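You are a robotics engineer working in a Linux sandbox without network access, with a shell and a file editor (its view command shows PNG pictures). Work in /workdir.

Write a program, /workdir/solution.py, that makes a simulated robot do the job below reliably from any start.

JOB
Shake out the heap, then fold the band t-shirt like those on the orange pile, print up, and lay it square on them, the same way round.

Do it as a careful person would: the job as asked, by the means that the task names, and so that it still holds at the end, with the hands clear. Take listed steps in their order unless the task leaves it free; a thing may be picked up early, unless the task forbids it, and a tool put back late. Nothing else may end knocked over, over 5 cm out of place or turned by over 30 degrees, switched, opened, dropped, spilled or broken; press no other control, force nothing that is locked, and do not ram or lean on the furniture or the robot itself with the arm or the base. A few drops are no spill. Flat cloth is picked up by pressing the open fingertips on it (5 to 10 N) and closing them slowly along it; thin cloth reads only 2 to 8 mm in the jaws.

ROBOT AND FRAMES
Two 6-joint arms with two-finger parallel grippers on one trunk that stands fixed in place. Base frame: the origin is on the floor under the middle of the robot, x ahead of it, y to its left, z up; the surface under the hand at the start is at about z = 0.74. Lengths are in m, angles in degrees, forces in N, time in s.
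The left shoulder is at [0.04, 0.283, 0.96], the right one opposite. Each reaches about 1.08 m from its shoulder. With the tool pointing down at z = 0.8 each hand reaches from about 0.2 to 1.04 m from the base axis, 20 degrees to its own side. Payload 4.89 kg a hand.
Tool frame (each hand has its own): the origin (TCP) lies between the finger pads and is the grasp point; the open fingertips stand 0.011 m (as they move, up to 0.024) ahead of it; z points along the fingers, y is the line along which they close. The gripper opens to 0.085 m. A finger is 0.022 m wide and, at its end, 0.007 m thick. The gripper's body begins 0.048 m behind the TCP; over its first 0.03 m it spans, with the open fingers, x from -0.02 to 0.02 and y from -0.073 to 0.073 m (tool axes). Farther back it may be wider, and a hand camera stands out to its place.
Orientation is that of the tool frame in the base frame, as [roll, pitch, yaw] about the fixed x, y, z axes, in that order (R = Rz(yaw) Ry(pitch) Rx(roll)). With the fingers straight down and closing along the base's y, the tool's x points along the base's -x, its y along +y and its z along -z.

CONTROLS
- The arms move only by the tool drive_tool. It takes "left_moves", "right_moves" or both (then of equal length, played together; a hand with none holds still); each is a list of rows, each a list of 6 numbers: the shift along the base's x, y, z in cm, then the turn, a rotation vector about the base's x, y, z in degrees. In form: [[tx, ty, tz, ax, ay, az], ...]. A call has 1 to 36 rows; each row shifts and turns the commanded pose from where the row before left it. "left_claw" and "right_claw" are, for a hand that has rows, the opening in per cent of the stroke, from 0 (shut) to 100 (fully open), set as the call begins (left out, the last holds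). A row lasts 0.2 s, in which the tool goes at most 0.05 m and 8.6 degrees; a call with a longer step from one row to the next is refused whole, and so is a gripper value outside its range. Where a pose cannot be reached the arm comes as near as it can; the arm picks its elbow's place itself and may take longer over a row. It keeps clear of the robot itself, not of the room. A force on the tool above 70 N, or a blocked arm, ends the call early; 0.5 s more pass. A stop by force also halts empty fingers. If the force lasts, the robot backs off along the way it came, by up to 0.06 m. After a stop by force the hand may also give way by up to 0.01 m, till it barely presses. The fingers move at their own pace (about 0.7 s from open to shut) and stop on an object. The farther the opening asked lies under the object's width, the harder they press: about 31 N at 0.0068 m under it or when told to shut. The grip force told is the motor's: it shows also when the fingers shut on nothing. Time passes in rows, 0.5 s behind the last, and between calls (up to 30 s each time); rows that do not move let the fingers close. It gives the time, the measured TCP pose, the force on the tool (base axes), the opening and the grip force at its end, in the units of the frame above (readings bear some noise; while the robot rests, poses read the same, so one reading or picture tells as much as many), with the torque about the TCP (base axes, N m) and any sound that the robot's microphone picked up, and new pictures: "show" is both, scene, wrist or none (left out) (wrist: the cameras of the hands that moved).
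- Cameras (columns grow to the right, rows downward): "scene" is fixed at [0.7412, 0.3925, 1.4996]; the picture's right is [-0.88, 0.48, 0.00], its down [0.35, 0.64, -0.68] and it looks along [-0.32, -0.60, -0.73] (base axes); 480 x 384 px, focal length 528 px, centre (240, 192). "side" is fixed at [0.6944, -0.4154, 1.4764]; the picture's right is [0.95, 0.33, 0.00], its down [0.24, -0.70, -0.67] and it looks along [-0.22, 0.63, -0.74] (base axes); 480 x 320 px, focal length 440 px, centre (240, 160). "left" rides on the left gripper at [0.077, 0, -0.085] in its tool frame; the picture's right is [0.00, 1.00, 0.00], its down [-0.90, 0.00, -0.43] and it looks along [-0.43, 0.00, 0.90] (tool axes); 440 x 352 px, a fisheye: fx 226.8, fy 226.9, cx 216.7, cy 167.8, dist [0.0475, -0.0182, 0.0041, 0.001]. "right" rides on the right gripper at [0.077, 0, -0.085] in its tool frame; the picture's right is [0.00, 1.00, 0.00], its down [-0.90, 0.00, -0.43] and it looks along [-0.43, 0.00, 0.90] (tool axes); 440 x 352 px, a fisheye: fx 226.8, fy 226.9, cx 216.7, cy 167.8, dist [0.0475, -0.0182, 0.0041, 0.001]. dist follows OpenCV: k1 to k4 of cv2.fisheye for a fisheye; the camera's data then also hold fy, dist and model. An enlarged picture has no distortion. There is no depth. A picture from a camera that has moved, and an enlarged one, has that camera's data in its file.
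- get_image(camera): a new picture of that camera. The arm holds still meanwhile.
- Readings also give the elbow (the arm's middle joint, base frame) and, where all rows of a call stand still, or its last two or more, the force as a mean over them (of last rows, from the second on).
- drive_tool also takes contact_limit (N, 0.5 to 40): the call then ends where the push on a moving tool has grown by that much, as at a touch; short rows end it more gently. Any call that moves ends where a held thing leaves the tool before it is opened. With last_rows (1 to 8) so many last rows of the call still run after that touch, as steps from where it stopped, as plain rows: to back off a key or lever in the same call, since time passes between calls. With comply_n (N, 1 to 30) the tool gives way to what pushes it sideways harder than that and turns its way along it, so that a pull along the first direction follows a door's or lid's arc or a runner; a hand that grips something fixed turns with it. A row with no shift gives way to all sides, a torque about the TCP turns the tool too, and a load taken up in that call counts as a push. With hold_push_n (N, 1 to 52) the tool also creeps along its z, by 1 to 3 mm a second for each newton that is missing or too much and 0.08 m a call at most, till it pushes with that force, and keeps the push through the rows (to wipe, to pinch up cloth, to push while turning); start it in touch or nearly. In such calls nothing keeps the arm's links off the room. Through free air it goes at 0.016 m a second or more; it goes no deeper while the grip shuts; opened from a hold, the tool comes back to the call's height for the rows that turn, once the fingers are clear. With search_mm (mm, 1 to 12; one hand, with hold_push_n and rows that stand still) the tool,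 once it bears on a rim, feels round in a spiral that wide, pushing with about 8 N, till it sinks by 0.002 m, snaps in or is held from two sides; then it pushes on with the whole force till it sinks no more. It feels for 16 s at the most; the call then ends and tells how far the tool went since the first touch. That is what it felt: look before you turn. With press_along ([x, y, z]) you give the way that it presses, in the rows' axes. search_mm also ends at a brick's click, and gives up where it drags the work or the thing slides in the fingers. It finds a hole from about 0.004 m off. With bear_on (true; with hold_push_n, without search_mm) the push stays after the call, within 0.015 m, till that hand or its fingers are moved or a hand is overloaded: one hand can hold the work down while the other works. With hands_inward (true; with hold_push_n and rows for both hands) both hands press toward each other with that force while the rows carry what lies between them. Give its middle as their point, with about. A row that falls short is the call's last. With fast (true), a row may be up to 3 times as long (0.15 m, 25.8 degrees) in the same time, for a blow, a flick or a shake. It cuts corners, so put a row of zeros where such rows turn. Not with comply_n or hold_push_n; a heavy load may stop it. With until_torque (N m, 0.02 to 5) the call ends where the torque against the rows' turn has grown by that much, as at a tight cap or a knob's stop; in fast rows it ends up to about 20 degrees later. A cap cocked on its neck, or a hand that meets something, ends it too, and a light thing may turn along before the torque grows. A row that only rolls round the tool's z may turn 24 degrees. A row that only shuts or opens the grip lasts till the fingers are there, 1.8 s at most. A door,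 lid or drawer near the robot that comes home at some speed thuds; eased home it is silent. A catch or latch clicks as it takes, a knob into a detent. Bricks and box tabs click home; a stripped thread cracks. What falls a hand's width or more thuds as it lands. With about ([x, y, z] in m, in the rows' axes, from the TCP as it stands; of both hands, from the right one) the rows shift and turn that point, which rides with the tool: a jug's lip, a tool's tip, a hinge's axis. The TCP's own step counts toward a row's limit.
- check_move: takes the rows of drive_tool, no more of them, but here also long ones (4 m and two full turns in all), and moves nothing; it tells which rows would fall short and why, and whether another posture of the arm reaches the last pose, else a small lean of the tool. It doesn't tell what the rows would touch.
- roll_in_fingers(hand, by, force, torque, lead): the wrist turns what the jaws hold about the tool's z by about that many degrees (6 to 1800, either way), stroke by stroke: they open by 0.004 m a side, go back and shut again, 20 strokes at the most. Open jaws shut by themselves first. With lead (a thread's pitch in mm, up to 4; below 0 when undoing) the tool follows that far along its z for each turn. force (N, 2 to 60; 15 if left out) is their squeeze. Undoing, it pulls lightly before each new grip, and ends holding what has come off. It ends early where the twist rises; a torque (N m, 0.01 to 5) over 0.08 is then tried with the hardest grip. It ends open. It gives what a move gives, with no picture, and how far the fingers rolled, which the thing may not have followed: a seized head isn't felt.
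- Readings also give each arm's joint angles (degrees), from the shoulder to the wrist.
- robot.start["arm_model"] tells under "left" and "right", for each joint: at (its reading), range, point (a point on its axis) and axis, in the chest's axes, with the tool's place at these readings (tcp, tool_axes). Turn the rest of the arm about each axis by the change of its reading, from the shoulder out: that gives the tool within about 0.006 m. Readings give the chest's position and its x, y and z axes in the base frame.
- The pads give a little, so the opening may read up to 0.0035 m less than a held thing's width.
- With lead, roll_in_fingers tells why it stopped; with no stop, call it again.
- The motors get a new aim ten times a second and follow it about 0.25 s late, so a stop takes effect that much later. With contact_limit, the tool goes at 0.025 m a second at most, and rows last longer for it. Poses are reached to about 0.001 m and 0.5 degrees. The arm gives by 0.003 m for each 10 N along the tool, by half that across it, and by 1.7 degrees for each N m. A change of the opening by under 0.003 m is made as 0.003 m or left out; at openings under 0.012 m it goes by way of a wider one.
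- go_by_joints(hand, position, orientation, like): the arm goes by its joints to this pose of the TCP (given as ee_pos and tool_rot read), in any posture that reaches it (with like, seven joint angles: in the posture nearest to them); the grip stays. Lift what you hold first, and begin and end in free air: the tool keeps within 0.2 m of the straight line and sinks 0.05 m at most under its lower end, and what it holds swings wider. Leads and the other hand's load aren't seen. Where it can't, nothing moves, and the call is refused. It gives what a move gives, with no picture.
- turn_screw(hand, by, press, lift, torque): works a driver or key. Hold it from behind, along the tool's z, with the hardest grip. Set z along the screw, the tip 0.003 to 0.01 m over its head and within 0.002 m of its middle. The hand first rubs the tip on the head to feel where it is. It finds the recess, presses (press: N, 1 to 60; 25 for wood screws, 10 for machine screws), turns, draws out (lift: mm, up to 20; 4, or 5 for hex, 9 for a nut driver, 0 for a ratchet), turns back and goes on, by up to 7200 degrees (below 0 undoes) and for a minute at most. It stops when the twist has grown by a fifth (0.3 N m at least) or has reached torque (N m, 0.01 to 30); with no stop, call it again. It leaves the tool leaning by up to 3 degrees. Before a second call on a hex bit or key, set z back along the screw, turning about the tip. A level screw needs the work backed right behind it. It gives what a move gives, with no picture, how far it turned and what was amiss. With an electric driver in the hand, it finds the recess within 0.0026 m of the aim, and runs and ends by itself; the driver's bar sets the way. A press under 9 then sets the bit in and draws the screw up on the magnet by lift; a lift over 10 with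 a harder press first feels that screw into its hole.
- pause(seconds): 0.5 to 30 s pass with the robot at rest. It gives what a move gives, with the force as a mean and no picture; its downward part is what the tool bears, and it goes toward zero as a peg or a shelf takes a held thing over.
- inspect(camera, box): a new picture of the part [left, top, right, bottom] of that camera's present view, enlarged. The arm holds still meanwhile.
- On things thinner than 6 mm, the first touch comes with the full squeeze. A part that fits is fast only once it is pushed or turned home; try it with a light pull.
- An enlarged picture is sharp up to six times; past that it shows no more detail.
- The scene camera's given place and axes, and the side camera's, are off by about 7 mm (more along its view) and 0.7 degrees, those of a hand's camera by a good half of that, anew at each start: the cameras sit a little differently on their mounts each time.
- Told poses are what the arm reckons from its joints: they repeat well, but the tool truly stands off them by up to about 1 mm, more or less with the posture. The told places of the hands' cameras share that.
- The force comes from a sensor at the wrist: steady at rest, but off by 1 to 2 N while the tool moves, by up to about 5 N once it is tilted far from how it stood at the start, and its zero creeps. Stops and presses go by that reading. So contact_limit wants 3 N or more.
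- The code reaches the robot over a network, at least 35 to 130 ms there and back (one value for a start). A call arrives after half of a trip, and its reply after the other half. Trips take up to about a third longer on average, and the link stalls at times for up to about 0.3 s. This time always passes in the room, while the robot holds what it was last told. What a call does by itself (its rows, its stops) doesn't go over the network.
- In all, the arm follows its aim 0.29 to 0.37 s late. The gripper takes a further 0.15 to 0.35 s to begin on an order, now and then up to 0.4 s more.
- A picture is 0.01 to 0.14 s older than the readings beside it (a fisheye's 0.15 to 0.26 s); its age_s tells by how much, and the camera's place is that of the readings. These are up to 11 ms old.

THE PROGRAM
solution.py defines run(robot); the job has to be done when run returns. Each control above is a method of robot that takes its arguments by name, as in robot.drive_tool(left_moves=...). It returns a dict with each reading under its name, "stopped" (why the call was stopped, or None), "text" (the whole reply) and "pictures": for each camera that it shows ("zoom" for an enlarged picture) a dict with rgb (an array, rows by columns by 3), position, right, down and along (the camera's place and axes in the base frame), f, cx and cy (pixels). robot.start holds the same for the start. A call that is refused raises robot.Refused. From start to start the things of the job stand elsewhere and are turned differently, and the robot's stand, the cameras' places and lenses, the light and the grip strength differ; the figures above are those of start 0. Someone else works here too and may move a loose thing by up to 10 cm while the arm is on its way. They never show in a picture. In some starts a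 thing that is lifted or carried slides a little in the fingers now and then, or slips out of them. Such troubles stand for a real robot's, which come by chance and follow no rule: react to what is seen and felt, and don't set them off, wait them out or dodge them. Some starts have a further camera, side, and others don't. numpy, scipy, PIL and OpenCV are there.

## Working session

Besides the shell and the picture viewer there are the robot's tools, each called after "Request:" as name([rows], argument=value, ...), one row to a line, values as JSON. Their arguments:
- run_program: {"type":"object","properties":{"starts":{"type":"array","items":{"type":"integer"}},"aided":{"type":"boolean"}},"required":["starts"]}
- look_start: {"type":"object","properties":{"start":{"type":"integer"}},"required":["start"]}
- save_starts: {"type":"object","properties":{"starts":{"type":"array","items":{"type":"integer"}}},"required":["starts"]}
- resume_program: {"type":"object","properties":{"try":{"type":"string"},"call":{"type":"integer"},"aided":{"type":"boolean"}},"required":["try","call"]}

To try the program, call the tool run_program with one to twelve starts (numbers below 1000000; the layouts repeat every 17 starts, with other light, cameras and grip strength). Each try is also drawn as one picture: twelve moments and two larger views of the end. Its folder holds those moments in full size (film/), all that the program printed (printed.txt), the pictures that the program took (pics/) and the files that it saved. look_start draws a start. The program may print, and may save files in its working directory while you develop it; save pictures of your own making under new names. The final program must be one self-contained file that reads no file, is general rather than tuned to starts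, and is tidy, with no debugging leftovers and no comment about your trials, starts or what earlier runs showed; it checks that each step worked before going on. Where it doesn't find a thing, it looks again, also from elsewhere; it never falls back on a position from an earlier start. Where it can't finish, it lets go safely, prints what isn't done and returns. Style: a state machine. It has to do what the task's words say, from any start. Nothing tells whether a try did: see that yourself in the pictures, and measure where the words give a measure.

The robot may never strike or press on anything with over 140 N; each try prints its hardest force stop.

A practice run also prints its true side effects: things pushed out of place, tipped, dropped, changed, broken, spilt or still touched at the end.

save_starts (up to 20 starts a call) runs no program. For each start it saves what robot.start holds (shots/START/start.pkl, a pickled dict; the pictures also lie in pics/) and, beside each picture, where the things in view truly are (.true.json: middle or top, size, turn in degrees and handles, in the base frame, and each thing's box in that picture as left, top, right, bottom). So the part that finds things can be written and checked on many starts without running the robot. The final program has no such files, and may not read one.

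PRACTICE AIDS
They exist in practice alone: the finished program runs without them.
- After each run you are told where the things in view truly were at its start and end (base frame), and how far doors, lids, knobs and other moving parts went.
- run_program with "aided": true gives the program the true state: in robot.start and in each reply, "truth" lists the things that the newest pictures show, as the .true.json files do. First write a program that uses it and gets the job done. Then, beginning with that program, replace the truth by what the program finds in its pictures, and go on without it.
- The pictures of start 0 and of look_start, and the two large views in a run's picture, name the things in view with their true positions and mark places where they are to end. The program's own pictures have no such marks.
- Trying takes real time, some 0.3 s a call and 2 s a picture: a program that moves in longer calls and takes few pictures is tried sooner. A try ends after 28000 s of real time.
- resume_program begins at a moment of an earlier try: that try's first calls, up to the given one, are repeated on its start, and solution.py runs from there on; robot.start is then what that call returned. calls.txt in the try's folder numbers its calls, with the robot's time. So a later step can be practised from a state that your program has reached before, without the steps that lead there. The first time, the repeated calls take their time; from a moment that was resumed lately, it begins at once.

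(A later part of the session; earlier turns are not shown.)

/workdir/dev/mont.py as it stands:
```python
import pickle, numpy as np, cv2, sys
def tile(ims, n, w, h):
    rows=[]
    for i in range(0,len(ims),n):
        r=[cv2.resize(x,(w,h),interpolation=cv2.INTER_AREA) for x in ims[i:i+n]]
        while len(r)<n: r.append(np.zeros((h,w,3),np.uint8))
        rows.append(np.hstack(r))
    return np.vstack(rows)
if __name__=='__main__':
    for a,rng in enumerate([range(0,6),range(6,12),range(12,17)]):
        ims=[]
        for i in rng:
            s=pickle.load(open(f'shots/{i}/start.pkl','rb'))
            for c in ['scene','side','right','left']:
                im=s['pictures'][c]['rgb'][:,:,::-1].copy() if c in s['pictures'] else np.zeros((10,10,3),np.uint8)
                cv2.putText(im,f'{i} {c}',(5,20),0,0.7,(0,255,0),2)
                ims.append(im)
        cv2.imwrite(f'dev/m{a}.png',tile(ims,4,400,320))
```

```bash
cd /workdir; for s in 0 3 5 7 9 10 11 12 13 14 15 16; do echo "=== $s"; grep -E '^\s+\*|STOP' runs/017_start$s/log.txt | grep -v changed | cut -c1-220; done
```

```text
=== 0
   * pile [0.476 0.59 ] -17.8 (array([0.475, 0.593]), -18.0, np.float64(0.342), np.float64(0.272))
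   * diag 1 0.003 False 133.0 [-0.548  0.26 ]
   * pile [0.475 0.593] -18.0 (array([0.473, 0.592]), -17.5, np.float64(0.342), np.float64(0.272))
   * assess 90.3 0.67 0.496 0.74 False
   * flat 0.0077 89.5 [0.314 0.35 ]
   * far -0.104 -0.12
   * pile [0.473 0.592] -17.5 (array([0.474, 0.591]), -17.9, np.float64(0.343), np.float64(0.271))
   * assess 90.0 0.663 0.276 0.94 False
   * widths [0.264, 0.261, 0.27, 0.273, 0.27, 0.267, 0.258]
   * shift 0.04 lead 0.04 height 0.12 strip [0.609 0.304] 90.7
[43] fold_length n20 clk 108.5 (+3.4) real 62 STOP stopped in row 14 (left hand): the held thing left the tool; the commanded pose is now the measured one | l [0.7223, -0.0759, 0.8952] F[0.8, -0.3, 0.3] op 0.0 ff 25.1 J[
   * TROUBLE fold_length the cloth is not in the fingers
   * pile [0.474 0.591] -17.9 (array([0.473, 0.591]), -17.9, np.float64(0.342), np.float64(0.271))
   * assess 96.9 0.432 0.275 0.794 False
   * TROUBLE take_tail the shirt did not fall open
   * pile [0.473 0.591] -17.9 (array([0.472, 0.592]), -17.7, np.float64(0.342), np.float64(0.272))
   * assess 66.8 0.262 0.206 0.502 False
   * flat 0.0218 -39.5 [ 0.133 -0.418]
   * diag -1 0.0071 False 149.5 [-0.542  0.224]
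   * diag 1 0.0036 False 127.5 [-0.607  0.25 ]
   * pile [0.472 0.592] -17.7 (array([0.471, 0.591]), -17.9, np.float64(0.342), np.float64(0.272))
   * assess -90.0 0.675 0.507 0.767 True
   * flat 0.0062 89.0 [0.298 0.356]
   * diag 1 0.0128 False -17.0 [ 0.101 -0.263]
   * diag -1 0.0107 False 29.0 [-0.252 -0.575]
=== 3
   * pile [0.548 0.496] 12.0 (array([0.55 , 0.496]), 12.1, np.float64(0.354), np.float64(0.281))
   * diag 1 0.0027 True 137.5 [-0.536  0.248]
   * pile [0.55  0.496] 12.1 (array([0.548, 0.495]), 12.0, np.float64(0.355), np.float64(0.282))
   * assess 92.1 0.679 0.497 0.741 False
   * flat 0.0068 91.5 [0.314 0.358]
   * far -0.112 -0.124
   * pile [0.548 0.495] 12.0 (array([0.548, 0.496]), 12.0, np.float64(0.356), np.float64(0.282))
   * assess 92.3 0.676 0.265 0.921 False
   * widths [0.249, 0.253, 0.256, 0.262, 0.253, 0.253, 0.246]
   * shift 0.18 lead 0.18 height 0.12 strip [0.71  0.272] 92.6
   * pile [0.548 0.496] 12.0 (array([0.548, 0.495]), 12.1, np.float64(0.355), np.float64(0.282))
   * assess -90.0 0.351 0.288 0.88 True
   * pack -87.8 0.343 0.286 0.874 [ 0.146 -0.004]
   * pile [0.548 0.495] 12.1 (array([0.548, 0.495]), 12.0, np.float64(0.355), np.float64(0.282))
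   * fetch shift [-0.06 -0.01] 0.072 place [0.66  0.304] -78.0
   * pile [0.494 0.47 ] 12.0 (array([0.485, 0.468]), 11.3, np.float64(0.355), np.float64(0.282))
   * pile [0.66  0.304] -78.0 (array([0.673, 0.309]), -81.4, np.float64(0.36), np.float64(0.286))
   * pack -88.2 0.345 0.288 0.872 [ 0.152 -0.007]
   * carry
   * laid over [0.021 0.01 ] label [-0.016 -0.005] 7.8
   * pile [0.673 0.309] -81.4 (array([0.667, 0.325]), -82.2, np.float64(0.369), np.float64(0.281))
   * pile [0.485 0.468] 11.3 (array([0.496, 0.461]), 14.5, np.float64(0.361), np.float64(0.286))
[87] finish/return_pile/push_pile n9 clk 203.1 (+1.9) real 33 STOP stopped in row 7 (left hand): the force on the tool passed its limit at 70 N (the readings are from after the stop); the | l [0.3624, 0.3776, 0.7652] F[1
   * TROUBLE finish a move ended early
   * pile [0.496 0.461] 14.5 (array([0.527, 0.479]), 15.9, np.float64(0.36), np.float64(0.284))
   * pile [0.548 0.495] 12.0 (array([0.556, 0.497]), 17.6, np.float64(0.36), np.float64(0.285))
   * laid over [0.003 0.008] label [ 0.003 -0.001] 6.5
=== 5
   * pile [0.483 0.369] -9.5 (array([0.483, 0.366]), -9.0, np.float64(0.349), np.float64(0.278))
=== 7
   * pile [0.463 0.7  ] -15.6 (array([0.464, 0.699]), -15.4, np.float64(0.353), np.float64(0.282))
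   * diag 1 0.0034 True 136.0 [-0.572  0.256]
   * pile [0.464 0.699] -15.4 (array([0.46, 0.7 ]), -15.2, np.float64(0.351), np.float64(0.279))
   * assess 91.8 0.67 0.499 0.734 False
   * flat 0.0067 94.5 [0.295 0.375]
   * far -0.12 -0.103
   * pile [0.46 0.7 ] -15.2 (array([0.462, 0.699]), -15.2, np.float64(0.351), np.float64(0.279))
   * assess 90.9 0.661 0.262 0.935 False
   * widths [0.258, 0.261, 0.255, 0.252, 0.246, 0.252, 0.243]
   * shift 0.02 lead 0.02 height 0.12 strip [0.611 0.415] 91.7
   * pile [0.462 0.699] -15.2 (array([0.462, 0.701]), -15.1, np.float64(0.352), np.float64(0.279))
   * assess -88.1 0.354 0.271 0.898 True
   * pack -87.5 0.347 0.264 0.906 [0.156 0.003]
   * pile [0.462 0.701] -15.1 (array([0.463, 0.698]), -15.3, np.float64(0.353), np.float64(0.28))
   * fetch shift [ 0.   -0.18] 0.18 place [0.611 0.297] -87.5
   * pile [0.416 0.524] -15.3 (array([0.419, 0.513]), -13.4, np.float64(0.353), np.float64(0.28))
   * pile [0.611 0.297] -87.5 (array([0.606, 0.294]), -87.5, np.float64(0.357), np.float64(0.279))
   * pack -87.8 0.347 0.27 0.902 [0.161 0.002]
   * carry
   * laid over [0.011 0.005] label [-0.004 -0.002] 0.4
   * pile [0.606 0.294] -87.5 (array([0.602, 0.307]), -86.8, np.float64(0.356), np.float64(0.272))
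   * pile [0.419 0.513] -13.4 (array([0.43 , 0.501]), -12.4, np.float64(0.354), np.float64(0.276))
   * pile [0.463 0.698] -15.3 (array([0.465, 0.697]), -13.0, np.float64(0.353), np.float64(0.273))
   * laid over [-0.001  0.001] label [0.01  0.003] -1.0
=== 9
   * pile [0.46  0.572] 17.5 (array([0.46 , 0.568]), 17.4, np.float64(0.348), np.float64(0.277))
   * diag 1 0.0033 True 134.5 [-0.576  0.26 ]
   * pile [0.46  0.568] 17.4 (array([0.459, 0.57 ]), 17.5, np.float64(0.348), np.float64(0.277))
   * assess 93.0 0.67 0.491 0.719 False
   * flat 0.0084 95.0 [0.301 0.361]
   * far -0.103 -0.104
   * pile [0.459 0.57 ] 17.5 (array([0.459, 0.571]), 17.5, np.float64(0.348), np.float64(0.278))
   * assess 94.1 0.666 0.272 0.921 False
   * widths [0.263, 0.26, 0.263, 0.266, 0.269, 0.259, 0.248]
   * shift 0.12 lead 0.12 height 0.12 strip [0.617 0.259] 94.5
   * pile [0.459 0.571] 17.5 (array([0.46 , 0.569]), 17.2, np.float64(0.35), np.float64(0.277))
   * assess -82.0 0.346 0.287 0.914 True
   * pack -81.6 0.341 0.28 0.913 [0.149 0.012]
   * pile [0.46  0.569] 17.2 (array([0.46 , 0.569]), 17.2, np.float64(0.348), np.float64(0.277))
   * fetch shift [ 0.   -0.12] 0.12 place [0.583 0.24 ] -81.6
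   * pile [0.496 0.454] 17.2 (array([0.497, 0.452]), 17.8, np.float64(0.349), np.float64(0.277))
   * pile [0.583 0.24 ] -81.6 (array([0.583, 0.233]), -82.4, np.float64(0.356), np.float64(0.279))
   * pack -82.2 0.335 0.283 0.905 [0.152 0.009]
   * carry
   * laid over [0.013 0.015] label [-0.016  0.004] 5.1
   * pile [0.583 0.233] -82.4 (array([0.578, 0.248]), -82.2, np.float64(0.354), np.float64(0.291))
   * pile [0.497 0.452] 17.8 (array([0.517, 0.459]), 12.3, np.float64(0.344), np.float64(0.288))
   * pile [0.46  0.569] 17.2 (array([0.444, 0.57 ]), 19.5, np.float64(0.346), np.float64(0.29))
   * laid over [-0.003  0.01 ] label [0.002 0.008] 3.1
=== 10
   * pile [0.519 0.646] 15.7 (array([0.522, 0.647]), 15.4, np.float64(0.349), np.float64(0.277))
   * diag 1 0.0026 True 134.0 [-0.564  0.251]
   * pile [0.522 0.647] 15.4 (array([0.519, 0.647]), 15.4, np.float64(0.348), np.float64(0.277))
   * assess 91.6 0.694 0.502 0.732 False
   * flat 0.0046 93.0 [0.304 0.372]
   * far -0.118 -0.119
   * pile [0.519 0.647] 15.4 (array([0.52, 0.65]), 15.4, np.float64(0.348), np.float64(0.276))
   * assess 92.0 0.683 0.268 0.932 False
   * widths [0.261, 0.261, 0.261, 0.261, 0.261, 0.258, 0.246]
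   * shift 0.02 lead 0.02 height 0.12 strip [0.651 0.422] 91.6
   * pile [0.52 0.65] 15.4 (array([0.522, 0.649]), 15.3, np.float64(0.35), np.float64(0.277))
   * assess -85.4 0.351 0.286 0.926 True
   * pack -85.9 0.346 0.282 0.917 [0.151 0.001]
   * pile [0.522 0.649] 15.3 (array([0.522, 0.648]), 15.3, np.float64(0.348), np.float64(0.277))
   * fetch shift [-0.05 -0.22] 0.266 place [0.637 0.305] -85.9
   * pile [0.535 0.428] 15.3 (array([0.538, 0.421]), 17.1, np.float64(0.348), np.float64(0.276))
   * pile [0.637 0.305] -85.9 (array([0.639, 0.292]), -90.0, np.float64(0.354), np.float64(0.276))
   * pack -86.0 0.34 0.276 0.916 [0.153 0.   ]
   * carry
   * laid over [0.022 0.016] label [-0.044 -0.004] 0.0
   * TROUBLE check the shirt does not lie square on the pile
   * pile [0.639 0.292] -90.0 (array([0.636, 0.304]), -90.0, np.float64(0.351), np.float64(0.273))
   * pile [0.538 0.421] 17.1 (array([0.536, 0.421]), 23.2, np.float64(0.348), np.float64(0.276))
   * pile [0.522 0.648] 15.3 (array([0.535, 0.65 ]), 17.1, np.float64(0.348), np.float64(0.276))
   * pile [0.535 0.65 ] 17.1 (array([0.536, 0.65 ]), 16.7, np.float64(0.348), np.float64(0.277))
   * assess 119.2 0.249 0.222 0.564 False
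   * flat 0.0218 -179.0 [-0.01   0.119]
   * diag 1 0.0105 False -173.5 [-0.169  0.377]
   * diag 1 0.007 False 127.5 [-0.605  0.217]
   * pile [0.536 0.65 ] 16.7 (array([0.533, 0.651]), 17.2, np.float64(0.346), np.float64(0.276))
   * assess -88.5 0.681 0.467 0.732 True
   * flat 0.0123 90.0 [0.327 0.347]
   * diag 1 0.0118 False -19.0 [ 0.035 -0.032]
   * diag 1 0.0125 False 163.5 [-0.275  0.345]
   * diag 1 0.0058 False 129.0 [-0.601  0.236]
   * pile [0.533 0.651] 17.2 (array([0.535, 0.65 ]), 17.7, np.float64(0.348), np.float64(0.277))
   * assess -86.7 0.692 0.513 0.752 True
   * flat 0.0067 90.5 [0.304 0.365]
=== 11
   * pile [0.559 0.53 ] -13.2 (array([0.56 , 0.531]), -13.3, np.float64(0.351), np.float64(0.279))
   * diag 1 0.0037 True 133.0 [-0.564  0.229]
   * pile [0.56  0.531] -13.3 (array([0.561, 0.532]), -13.2, np.float64(0.349), np.float64(0.277))
   * assess 91.5 0.679 0.502 0.751 False
   * flat 0.006 94.0 [0.297 0.366]
   * far -0.134 -0.118
   * pile [0.561 0.532] -13.2 (array([0.564, 0.531]), -13.0, np.float64(0.351), np.float64(0.278))
   * assess 92.7 0.666 0.27 0.917 False
   * widths [0.264, 0.261, 0.258, 0.258, 0.246, 0.249, 0.24]
   * shift 0.15 lead 0.15 height 0.12 strip [0.71  0.307] 91.9
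   * pile [0.564 0.531] -13.0 (array([0.562, 0.531]), -13.0, np.float64(0.35), np.float64(0.278))
   * assess -84.3 0.353 0.285 0.873 True
   * pack -83.8 0.345 0.28 0.874 [ 0.148 -0.02 ]
   * pile [0.562 0.531] -13.0 (array([0.562, 0.53 ]), -13.0, np.float64(0.351), np.float64(0.277))
   * fetch shift [ 0.   -0.06] 0.06 place [0.652 0.311] -80.5
   * pile [0.548 0.472] -13.0 (array([0.546, 0.448]), -11.9, np.float64(0.351), np.float64(0.278))
   * pile [0.652 0.311] -80.5 (array([0.662, 0.29 ]), -83.7, np.float64(0.354), np.float64(0.279))
   * pack -83.5 0.349 0.278 0.873 [ 0.153 -0.023]
   * carry
   * laid over [0.01  0.017] label [-0.026 -0.028] 2.0
   * pile [0.662 0.29 ] -83.7 (array([0.655, 0.3  ]), -85.1, np.float64(0.355), np.float64(0.285))
   * pile [0.546 0.448] -11.9 (array([0.531, 0.433]), -8.1, np.float64(0.344), np.float64(0.288))
   * pile [0.562 0.53 ] -13.0 (array([0.566, 0.51 ]), -12.9, np.float64(0.342), np.float64(0.287))
   * pile [0.562 0.53 ] -13.0 (array([0.565, 0.513]), -13.1, np.float64(0.341), np.float64(0.287))
   * laid over [-0.007  0.008] label [-0.01  -0.022] 3.7
=== 12
   * pile [0.451 0.669] -2.7 (array([0.453, 0.674]), -3.4, np.float64(0.351), np.float64(0.28))
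   * diag 1 0.0029 True 135.0 [-0.561  0.258]
   * pile [0.453 0.674] -3.4 (array([0.452, 0.672]), -3.6, np.float64(0.351), np.float64(0.279))
   * assess 91.7 0.677 0.496 0.741 False
   * flat 0.0073 91.5 [0.311 0.373]
   * far -0.113 -0.122
   * pile [0.452 0.672] -3.6 (array([0.451, 0.672]), -3.0, np.float64(0.35), np.float64(0.28))
   * assess 91.8 0.673 0.273 0.915 False
   * widths [0.265, 0.268, 0.265, 0.265, 0.259, 0.253, 0.244]
   * shift 0.02 lead 0.02 height 0.12 strip [0.656 0.476] 92.3
   * pile [0.451 0.672] -3.0 (array([0.45 , 0.674]), -3.4, np.float64(0.351), np.float64(0.28))
   * assess -86.8 0.354 0.289 0.897 True
   * pack -85.8 0.347 0.285 0.894 [0.147 0.   ]
   * pile [0.45  0.674] -3.4 (array([0.452, 0.671]), -3.0, np.float64(0.351), np.float64(0.28))
   * fetch shift [ 0.   -0.16] 0.16 place [0.588 0.35 ] -75.9
   * pile [0.444 0.511] -3.0 (array([0.451, 0.502]), -0.7, np.float64(0.352), np.float64(0.278))
   * pile [0.588 0.35 ] -75.9 (array([0.595, 0.342]), -80.0, np.float64(0.36), np.float64(0.281))
   * pack -85.5 0.344 0.288 0.899 [ 0.152 -0.   ]
   * carry
   * laid over [0.016 0.014] label [-0.016  0.001] 10.9
   * TROUBLE check the shirt does not lie square on the pile
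   * pile [0.595 0.342] -80.0 (array([0.593, 0.353]), -79.0, np.float64(0.353), np.float64(0.281))
   * pile [0.451 0.502] -0.7 (array([0.459, 0.501]), 0.8, np.float64(0.351), np.float64(0.28))
   * pile [0.452 0.671] -3.0 (array([0.457, 0.678]), 0.0, np.float64(0.348), np.float64(0.279))
   * pile [0.457 0.678] 0.0 (array([0.459, 0.678]), 0.0, np.float64(0.348), np.float64(0.279))
   * assess 87.5 0.257 0.247 0.53 False
   * flat 0.0221 -47.0 [ 0.098 -0.495]
   * TROUBLE take_tail the shirt did not fall open
   * pile [0.459 0.678] 0.0 (array([0.458, 0.679]), 0.0, np.float64(0.348), np.float64(0.279))
   * assess 66.8 0.219 0.193 0.567 False
   * flat 0.023 117.5 [0.346 0.151]
   * TROUBLE lift the shirt is not in sight
   * pile [0.458 0.679] 0.0 (array([0.459, 0.679]), 0.0, np.float64(0.351), np.float64(0.279))
   * assess -108.4 0.222 0.258 0.748 True
   * flat 0.0226 -74.0 [ 0.001 -0.329]
   * TROUBLE take_tail the shirt did not fall open
   * pile [0.459 0.679] 0.0 (array([0.458, 0.678]), 0.0, np.float64(0.348), np.float64(0.276))
   * assess 61.4 0.221 0.227 0.685 False
   * flat 0.0223 155.0 [0.175 0.19 ]
   * TROUBLE lift the shirt is not in sight
   * pile [0.458 0.678] 0.0 (array([0.46 , 0.677]), 0.0, np.float64(0.348), np.float64(0.276))
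   * assess 132.9 0.209 0.242 0.759 False
[153] lift n10 clk 382.0 (+1.5) real 20 STOP stopped in row 4 (left hand): the held thing left the tool; the commanded pose is now the measured one | l [0.5463, -0.0207, 1.0413] F[0.1, 0.1, 0.0] op 0.0 ff 15.4 J[30.1, 20
   * TROUBLE lift the cloth is not in the fingers
   * pile [0.46  0.677] 0.0 (array([0.459, 0.678]), 0.0, np.float64(0.348), np.float64(0.279))
   * assess 131.1 0.219 0.267 0.644 False
   * flat 0.0219 105.5 [0.345 0.078]
=== 13
   * pile [0.47  0.722] 0.0 (array([0.469, 0.722]), -0.7, np.float64(0.35), np.float64(0.277))
   * diag 1 0.0037 True 134.5 [-0.581  0.27 ]
   * pile [0.469 0.722] -0.7 (array([0.468, 0.722]), -0.7, np.float64(0.35), np.float64(0.277))
   * assess 91.4 0.697 0.507 0.722 False
   * flat 0.0051 94.0 [0.299 0.379]
   * far -0.123 -0.113
   * pile [0.468 0.722] -0.7 (array([0.467, 0.722]), -0.7, np.float64(0.349), np.float64(0.277))
   * assess 90.9 0.684 0.276 0.926 False
   * widths [0.267, 0.27, 0.27, 0.267, 0.267, 0.264, 0.249]
   * shift 0.02 lead 0.02 height 0.12 strip [0.596 0.422] 91.5
   * pile [0.467 0.722] -0.7 (array([0.466, 0.722]), -0.7, np.float64(0.349), np.float64(0.277))
   * assess -86.4 0.353 0.297 0.921 True
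   * pack -87.6 0.348 0.291 0.916 [ 0.157 -0.002]
   * pile [0.466 0.722] -0.7 (array([0.466, 0.722]), -0.7, np.float64(0.349), np.float64(0.277))
   * fetch shift [ 0.   -0.22] 0.22 place [0.593 0.306] -87.6
   * pile [0.463 0.502] -0.7 (array([0.471, 0.501]), 0.0, np.float64(0.348), np.float64(0.276))
   * pile [0.593 0.306] -87.6 (array([0.598, 0.302]), -90.0, np.float64(0.36), np.float64(0.276))
   * pack -87.5 0.339 0.289 0.914 [ 0.159 -0.004]
   * carry
   * laid over [0.01  0.037] label [-0.014 -0.016] -2.0
   * TROUBLE check the shirt does not lie square on the pile
   * pile [0.598 0.302] -90.0 (array([0.598, 0.313]), -91.3, np.float64(0.351), np.float64(0.279))
   * pile [0.471 0.501] 0.0 (array([0.485, 0.501]), 2.5, np.float64(0.349), np.float64(0.278))
   * pile [0.466 0.722] -0.7 (array([0.474, 0.733]), 0.0, np.float64(0.348), np.float64(0.276))
   * pile [0.474 0.733] 0.0 (array([0.476, 0.732]), 0.0, np.float64(0.348), np.float64(0.276))
   * assess 113.7 0.263 0.244 0.55 False
   * flat 0.0219 69.0 [ 0.474 -0.065]
   * TROUBLE take_tail the shirt did not fall open
   * pile [0.476 0.732] 0.0 (array([0.473, 0.734]), 1.6, np.float64(0.348), np.float64(0.277))
   * assess 74.5 0.25 0.226 0.595 False
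   * flat 0.0223 28.5 [ 0.443 -0.251]
   * TROUBLE take_tail the shirt did not fall open
   * pile [0.473 0.734] 1.6 (array([0.475, 0.729]), 1.7, np.float64(0.35), np.float64(0.278))
   * assess 102.4 0.265 0.271 0.692 False
   * flat 0.022 -99.5 [-0.074 -0.242]
   * TROUBLE take_tail the shirt did not fall open
   * pile [0.475 0.729] 1.7 (array([0.474, 0.728]), 2.3, np.float64(0.349), np.float64(0.28))
   * assess 71.6 0.255 0.228 0.539 False
   * flat 0.0228 -38.5 [ 0.142 -0.424]
   * TROUBLE lift the cloth was moved
   * pile [0.474 0.728] 2.3 (array([0.476, 0.73 ]), 0.0, np.float64(0.348), np.float64(0.276))
   * assess 80.5 0.239 0.231 0.8 False
   * diag 1 0.0103 False -27.0 [ 0.085 -0.083]
   * diag 1 0.0089 False 121.5 [-0.603  0.323]
=== 14
   * pile [0.523 0.402] 15.9 (array([0.524, 0.4  ]), 16.3, np.float64(0.35), np.float64(0.278))
   * diag 1 0.0031 False 130.0 [-0.552  0.231]
   * pile [0.524 0.4  ] 16.3 (array([0.523, 0.401]), 16.1, np.float64(0.35), np.float64(0.277))
   * assess 93.3 0.662 0.497 0.739 False
   * flat 0.0072 92.0 [0.309 0.354]
   * far -0.11 -0.114
   * pile [0.523 0.401] 16.1 (array([0.522, 0.403]), 16.1, np.float64(0.35), np.float64(0.277))
   * assess 92.1 0.672 0.265 0.924 False
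   * widths [0.259, 0.259, 0.259, 0.259, 0.259, 0.255, 0.24]
   * shift 0.23 lead 0.23 height 0.12 strip [0.647 0.155] 92.4
   * pile [0.522 0.403] 16.1 (array([0.523, 0.402]), 16.2, np.float64(0.351), np.float64(0.279))
   * assess -86.3 0.346 0.278 0.917 True
   * pack -86.2 0.338 0.274 0.915 [0.148 0.   ]
   * pile [0.523 0.402] 16.2 (array([0.522, 0.4  ]), 16.2, np.float64(0.35), np.float64(0.278))
   * fetch shift [0. 0.] 0.0 place [0.637 0.237] -86.2
   * pile [0.637 0.237] -86.2 (array([0.648, 0.23 ]), -90.0, np.float64(0.354), np.float64(0.276))
   * pack -86.6 0.336 0.274 0.914 [ 0.152 -0.001]
   * carry
   * laid over [0.013 0.016] label [-0.017 -0.013] 4.0
   * pile [0.648 0.23 ] -90.0 (array([0.641, 0.243]), -91.0, np.float64(0.355), np.float64(0.284))
   * pile [0.522 0.4  ] 16.2 (array([0.525, 0.401]), 20.8, np.float64(0.347), np.float64(0.287))
   * laid over [-0.003  0.009] label [ 0.002 -0.007] 5.8
=== 15
   * pile [0.475 0.574] 18.2 (array([0.476, 0.577]), 18.2, np.float64(0.35), np.float64(0.279))
   * diag 1 0.0035 True 133.5 [-0.574  0.264]
   * pile [0.476 0.577] 18.2 (array([0.476, 0.573]), 18.0, np.float64(0.353), np.float64(0.279))
   * assess 89.5 0.695 0.509 0.73 False
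   * flat 0.0055 90.0 [0.305 0.388]
   * far -0.125 -0.127
   * pile [0.476 0.573] 18.0 (array([0.475, 0.574]), 17.8, np.float64(0.352), np.float64(0.279))
   * assess 88.3 0.681 0.281 0.919 False
   * widths [0.267, 0.27, 0.273, 0.276, 0.273, 0.258, 0.252]
   * shift 0.05 lead 0.05 height 0.12 strip [0.628 0.291] 88.9
   * pile [0.475 0.574] 17.8 (array([0.475, 0.575]), 17.8, np.float64(0.352), np.float64(0.279))
   * assess -90.0 0.354 0.294 0.911 True
   * pack -90.7 0.348 0.288 0.91 [ 0.155 -0.005]
   * pile [0.475 0.575] 17.8 (array([0.477, 0.574]), 17.8, np.float64(0.352), np.float64(0.279))
   * fetch shift [-0.14  0.  ] 0.14 place [0.623 0.219] -90.7
   * pile [0.344 0.531] 17.8 (array([0.351, 0.527]), 17.2, np.float64(0.358), np.float64(0.283))
   * pile [0.623 0.219] -90.7 (array([0.621, 0.269]), -84.9, np.float64(0.356), np.float64(0.279))
   * pack -90.9 0.342 0.288 0.912 [ 0.154 -0.004]
   * carry
   * laid over [0.013 0.019] label [-0.018 -0.016] -3.4
   * pile [0.621 0.269] -84.9 (array([0.616, 0.281]), -86.0, np.float64(0.358), np.float64(0.292))
   * pile [0.351 0.527] 17.2 (array([0.399, 0.523]), 3.2, np.float64(0.353), np.float64(0.291))
   * pile [0.477 0.574] 17.8 (array([0.464, 0.59 ]), 1.6, np.float64(0.358), np.float64(0.29))
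   * pile [0.477 0.574] 17.8 (array([0.473, 0.573]), 6.2, np.float64(0.358), np.float64(0.293))
   * laid over [0.003 0.012] label [ 0.003 -0.009] -0.2
=== 16
   * pile [0.668 0.415] 11.5 (array([0.672, 0.413]), 11.9, np.float64(0.353), np.float64(0.28))
   * TROUBLE take_tail the cloth is out of reach
   * pile [0.672 0.413] 11.9 (array([0.672, 0.413]), 12.0, np.float64(0.352), np.float64(0.281))
   * assess 143.1 0.24 0.214 0.771 False
   * diag 1 0.008 False 152.5 [-0.539  0.359]
   * diag -1 0.0093 False -172.5 [-0.167  0.318]
   * diag 1 0.0114 False -24.0 [-0.     0.063]
   * diag -1 0.0064 False -123.0 [-0.037  0.054]
   * diag -1 0.0074 True -123.0 [-0.055  0.046]
```

```bash
cd /workdir && cat dev/z.py dev/f1.py dev/z2.py dev/geo.py; ls runs/017_start10/pics | head -50; grep -n -A3 -B1 'laid' runs/017_start10/log.txt | cut -c1-400
```

```text
import sys,cv2,numpy as np,glob,re
from geo import *
from mont import tile
# z.py out ncols run tag half res starts... : zoom picture taken after the dbg line with this tag, centred on the orange thing nearest the picture's middle
out=sys.argv[1]; n=int(sys.argv[2]); run=sys.argv[3]; tags=sys.argv[4].split(','); half,res=map(float,sys.argv[5:7]); ims=[]
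for tag in tags:
  for k in map(int,sys.argv[7:]):
    L=open(f'runs/{run}_start{k}/log.txt').read().split('\n'); fs=sorted(glob.glob(f'runs/{run}_start{k}/pics/*_zoom.png')); j=-1; f=None
    for i,l in enumerate(L):
        if 'inspect' in l and l.startswith('['):
            j+=1
            if re.search(tag,L[i-1]): f=fs[j]
    if f is None: continue
    c=load(f); z=0.79 if tag in('laid','final') else 0.755; p=c['position']+c['along']*(z-c['position'][2])/c['along'][2]
    im=ortho(c,p[0],p[1],half,res,z,0); o=np.uint8((im[...,2]>1.8*im[...,0].astype(float)+10)&(im[...,1]>1.2*im[...,0].astype(float)))
    cs=cv2.findContours(o,0,1)[0]
    if cs:
        x,y,w,h=cv2.boundingRect(max(cs,key=cv2.contourArea)); p[0]+=half-(y+h/2)*res; p[1]+=half-(x+w/2)*res
    im=ortho(c,p[0],p[1],half,res,z)
    cv2.putText(im,f'{k} {tag}',(30,24),0,0.5,(0,255,255),1); ims.append(im)
cv2.imwrite(out,tile(ims,n,ims[0].shape[1],ims[0].shape[0]))
import sys,ast,numpy as np,math,re
# f1.py run tag starts : the shirt in the top slab's frame, from the truth logged last before the tag line
run,tag=sys.argv[1:3]
for k in sys.argv[3:]:
    T=P=None; best=None
    for l in open(f'runs/{run}_start{k}/log.txt'):
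        if l.startswith('      T '): T=ast.literal_eval(l[8:])
        if l.startswith('      P '):
            p=ast.literal_eval(l[8:])
            if p['centre'][2]>0.76: P=p
        if l.startswith('   * '+tag): best=(T,P)
    if not best: print(k,'-'); continue
    T,P=best; a=math.radians(P['yaw']+90); A=np.array([[math.cos(a),math.sin(a)],[-math.sin(a),math.cos(a)]]); loc=lambda p:(np.array(p)[...,:2]-P['centre'][:2])@A.T*1000
    C=loc(T['corners']); o=[C[np.argmax(C@d)] for d in ((-1,1),(-1,-1),(1,1),(1,-1))]
    ang=math.degrees(math.atan2(*(o[2]+o[3]-o[0]-o[1])[::-1])); f=lambda p:'(%4d,%4d)'%tuple(p)
    print(f"{k:>3} mid{f(loc(T['centre']))} crease L{f(o[0])} R{f(o[1])} open L{f(o[2])} R{f(o[3])} neck{f(loc(T['neck']))} hem{f(loc(T['own_corners'][0]))}{f(loc(T['own_corners'][1]))} turn {ang:.0f} top {T['top_z']}")
import sys,cv2,numpy as np,glob,re
from geo import *
from mont import tile
# z2.py out ncols run idx half res starts : strip zoom (idx) and pack zoom (idx+1), with the planned strip axis drawn
out=sys.argv[1]; n=int(sys.argv[2]); run=sys.argv[3]; ims=[]
for k in map(int,sys.argv[4:]):
    t=open(f'runs/{run}_start{k}/log.txt').read(); fs=sorted(glob.glob(f'runs/{run}_start{k}/pics/*_zoom.png'))
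    m=re.search(r'shift ([\d.]+) lead.*strip \[ *([-\d.]+) +([-\d.]+) *\] ([-\d.]+)',t)
    if not m: continue
    sh,x,y,a=map(float,m.groups()); d=np.array([np.cos(np.radians(a)),np.sin(np.radians(a))]); l=np.array([-d[1],d[0]]); o=np.array([x,y]); res=0.0016
    j=t[:m.start()].count('dbg inspect')-1; row=[]
    for f,s0,s1,sft,z in ((fs[j],0.03,-0.72,0,0.75),(fs[j+1],-0.3,-0.73,sh,0.757)):
        c=load(f); S,A=np.meshgrid(np.arange(s0,s1,-res),np.arange(-0.18,0.18,res)); P=o+(S+sft)[...,None]*d+A[...,None]*l
        u,v,ok=project(c,np.dstack([P,np.full(S.shape,z)])); im=cv2.remap(c['rgb'],u.astype('f'),v.astype('f'),cv2.INTER_CUBIC)[...,::-1].copy()
        for b in (-0.135,0,0.135):
            for s in np.arange(0,-0.7,-0.3445/4): cv2.circle(im,(int((s0-s)/res),int((b+0.18)/res)),1,(0,255,0),-1)
        row.append(im)
    im=np.hstack(row); cv2.putText(im,f'{k}',(3,14),0,0.5,(0,255,255),1); ims.append(im)
cv2.imwrite(out,tile(ims,n,ims[0].shape[1],ims[0].shape[0]))
import json,cv2,numpy as np
def load(f):
    c=json.load(open(f.replace('.png','.json')))
    c={k:(np.array(v) if isinstance(v,list) else v) for k,v in c.items()}; c['rgb']=cv2.imread(f)[:,:,::-1].copy(); return c
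def project(c,P):
    d=P-c['position']; x=d@c['right']; y=d@c['down']; z=d@c['along']
    if c.get('model')=='fisheye':
        r=np.hypot(x,y)+1e-9; t=np.arctan2(r,z); k=c['dist']
        td=t*(1+k[0]*t**2+k[1]*t**4+k[2]*t**6+k[3]*t**8)
        return c['cx']+c['f']*td*x/r, c['cy']+c['fy']*td*y/r, t<1.3
    return c['cx']+c['f']*x/z, c['cy']+c['f']*y/z, z>0
def ortho(c,cx,cy,half,res,z=0.745,grid=0.1):
    X,Y=np.meshgrid(np.arange(cx+half,cx-half,-res),np.arange(cy+half,cy-half,-res),indexing='ij')
    u,v,ok=project(c,np.dstack([X,Y,np.full_like(X,z)]))
    im=cv2.remap(c['rgb'],u.astype('f'),v.astype('f'),cv2.INTER_CUBIC); im[~ok]=0
    im=im[:,:,::-1].copy()
    if grid:
        for g in np.arange(-1.5,1.5,grid):
            for h in np.arange(-1.5,1.5,grid):
                cv2.circle(im,(int((cy+half-h)/res),int((cx+half-g)/res)),1,(0,255,0),-1)
            cv2.putText(im,f'{g:.1f}',(0,int((cx+half-g)/res)),0,0.35,(0,255,0)); cv2.putText(im,f'{g:.1f}',(int((cy+half-g)/res)-10,10),0,0.35,(0,255,0))
    return im
000_left.json
000_left.png
000_right.json
000_right.png
000_scene.json
000_scene.png
000_side.json
000_side.png
001_left.json
001_left.png
001_right.json
001_right.png
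002_left.json
002_left.png
002_right.json
002_right.png
005_left.json
005_left.png
013_left.json
013_left.png
013_right.json
013_right.png
014_right.json
014_right.png
024_left.json
024_left.png
025_left.json
025_left.png
037_left.json
037_left.png
037_right.json
037_right.png
038_zoom.json
038_zoom.png
039_left.json
039_left.png
039_right.json
039_right.png
047_left.json
047_left.png
047_right.json
047_right.png
048_zoom.json
048_zoom.png
051_left.json
051_left.png
051_right.json
051_right.png
061_left.json
061_left.png
145-      T {'centre': [0.641, 0.331, 0.792], 'corners': [[0.496, 0.169, 0.805], [0.767, 0.164, 0.785], [0.769, 0.482, 0.802], [0.514, 0.487, 0.805]], 'top_z': 0.817, 'own_corners': [[0.649, 0.172, 0.786], [0.586, 0.185, 0.789], [0.665, 0.281, 0.789], [0.609, 0.326, 0.789]], 'lies_open': 0.27, 'neck': [0.63, 0.158, 0.781]}
146:   * laid over [0.022 0.016] label [-0.044 -0.004] 0.0
147-[74] check/misplacement/dbg inspect
148-      T {'centre': [0.641, 0.331, 0.792], 'corners': [[0.496, 0.169, 0.805], [0.767, 0.164, 0.785], [0.769, 0.482, 0.802], [0.514, 0.487, 0.805]], 'top_z': 0.817, 'own_corners': [[0.649, 0.172, 0.786], [0.586, 0.185, 0.789], [0.665, 0.281, 0.789], [0.609, 0.326, 0.789]], 'lies_open': 0.27, 'neck': [0.63, 0.158, 0.781]}
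149-   * TROUBLE check the shirt does not lie square on the pile
```

```bash
cd /workdir && python dev/f1.py 017 laid 3 7 9 10 11 12 13 14 15; python dev/z.py /tmp/a.png 3 017 laid 0.23 0.001 3 7 9 10 11 12 13 14 15; python dev/z2.py /tmp/b.png 2 017 3 7 9 10 11 12 13 14 15
```

```text
  3 mid(-203,-109) crease L(-357,  30) R(-305,-283) open L(-116,  90) R( -46,-216) neck(-235,  58) hem(-256,  30)(-164,  34) turn 14 top 0.822
  7 mid(-417,-132) crease L(-492,  62) R(-579,-240) open L(-239,  -1) R(-340,-312) neck(-355,  33) hem(-373,  -4)(-332, -14) turn -16 top 0.817
  9 mid(-352,-109) crease L(-508,  23) R(-455,-280) open L(-252,  79) R(-193,-225) neck(-381,  66) hem(-384,  29)(-313,  44) turn 12 top 0.827
 10 mid( -35,  -1) crease L(-186, 126) R(-191,-129) open L( 131, 123) R( 126,-147) neck( 137, -13) hem( 124,   5)( 110, -57) turn -2 top 0.817
 11 mid(-230, -79) crease L(-280, 114) R(-403,-174) open L( -46,  22) R(-167,-253) neck(-143,  67) hem(-181,  65)(-126,  38) turn -20 top 0.822
 12 mid( -22,   0) crease L(-180, 133) R(-164,-133) open L( 130, 131) R( 151,-117) neck( 153,   0) hem( 135,  30)( 112, -56) turn 1 top 0.82
 13 mid( -19, -15) crease L(-158, 130) R(-171,-142) open L( 158, 100) R( 150,-165) neck( 156, -28) hem( 112, -16)( 107, -82) turn -5 top 0.813
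 14 mid(-170,-139) crease L(-339, -38) R(-230,-321) open L( -96,  73) R(  -4,-227) neck(-228,  25) hem(-234, -21)(-171,   9) turn 24 top 0.824
 15 mid(-315,-132) crease L(-455,  21) R(-445,-289) open L(-179,  37) R(-178,-267) neck(-317,  35) hem(-355,  12)(-275,   6) turn 4 top 0.821
```

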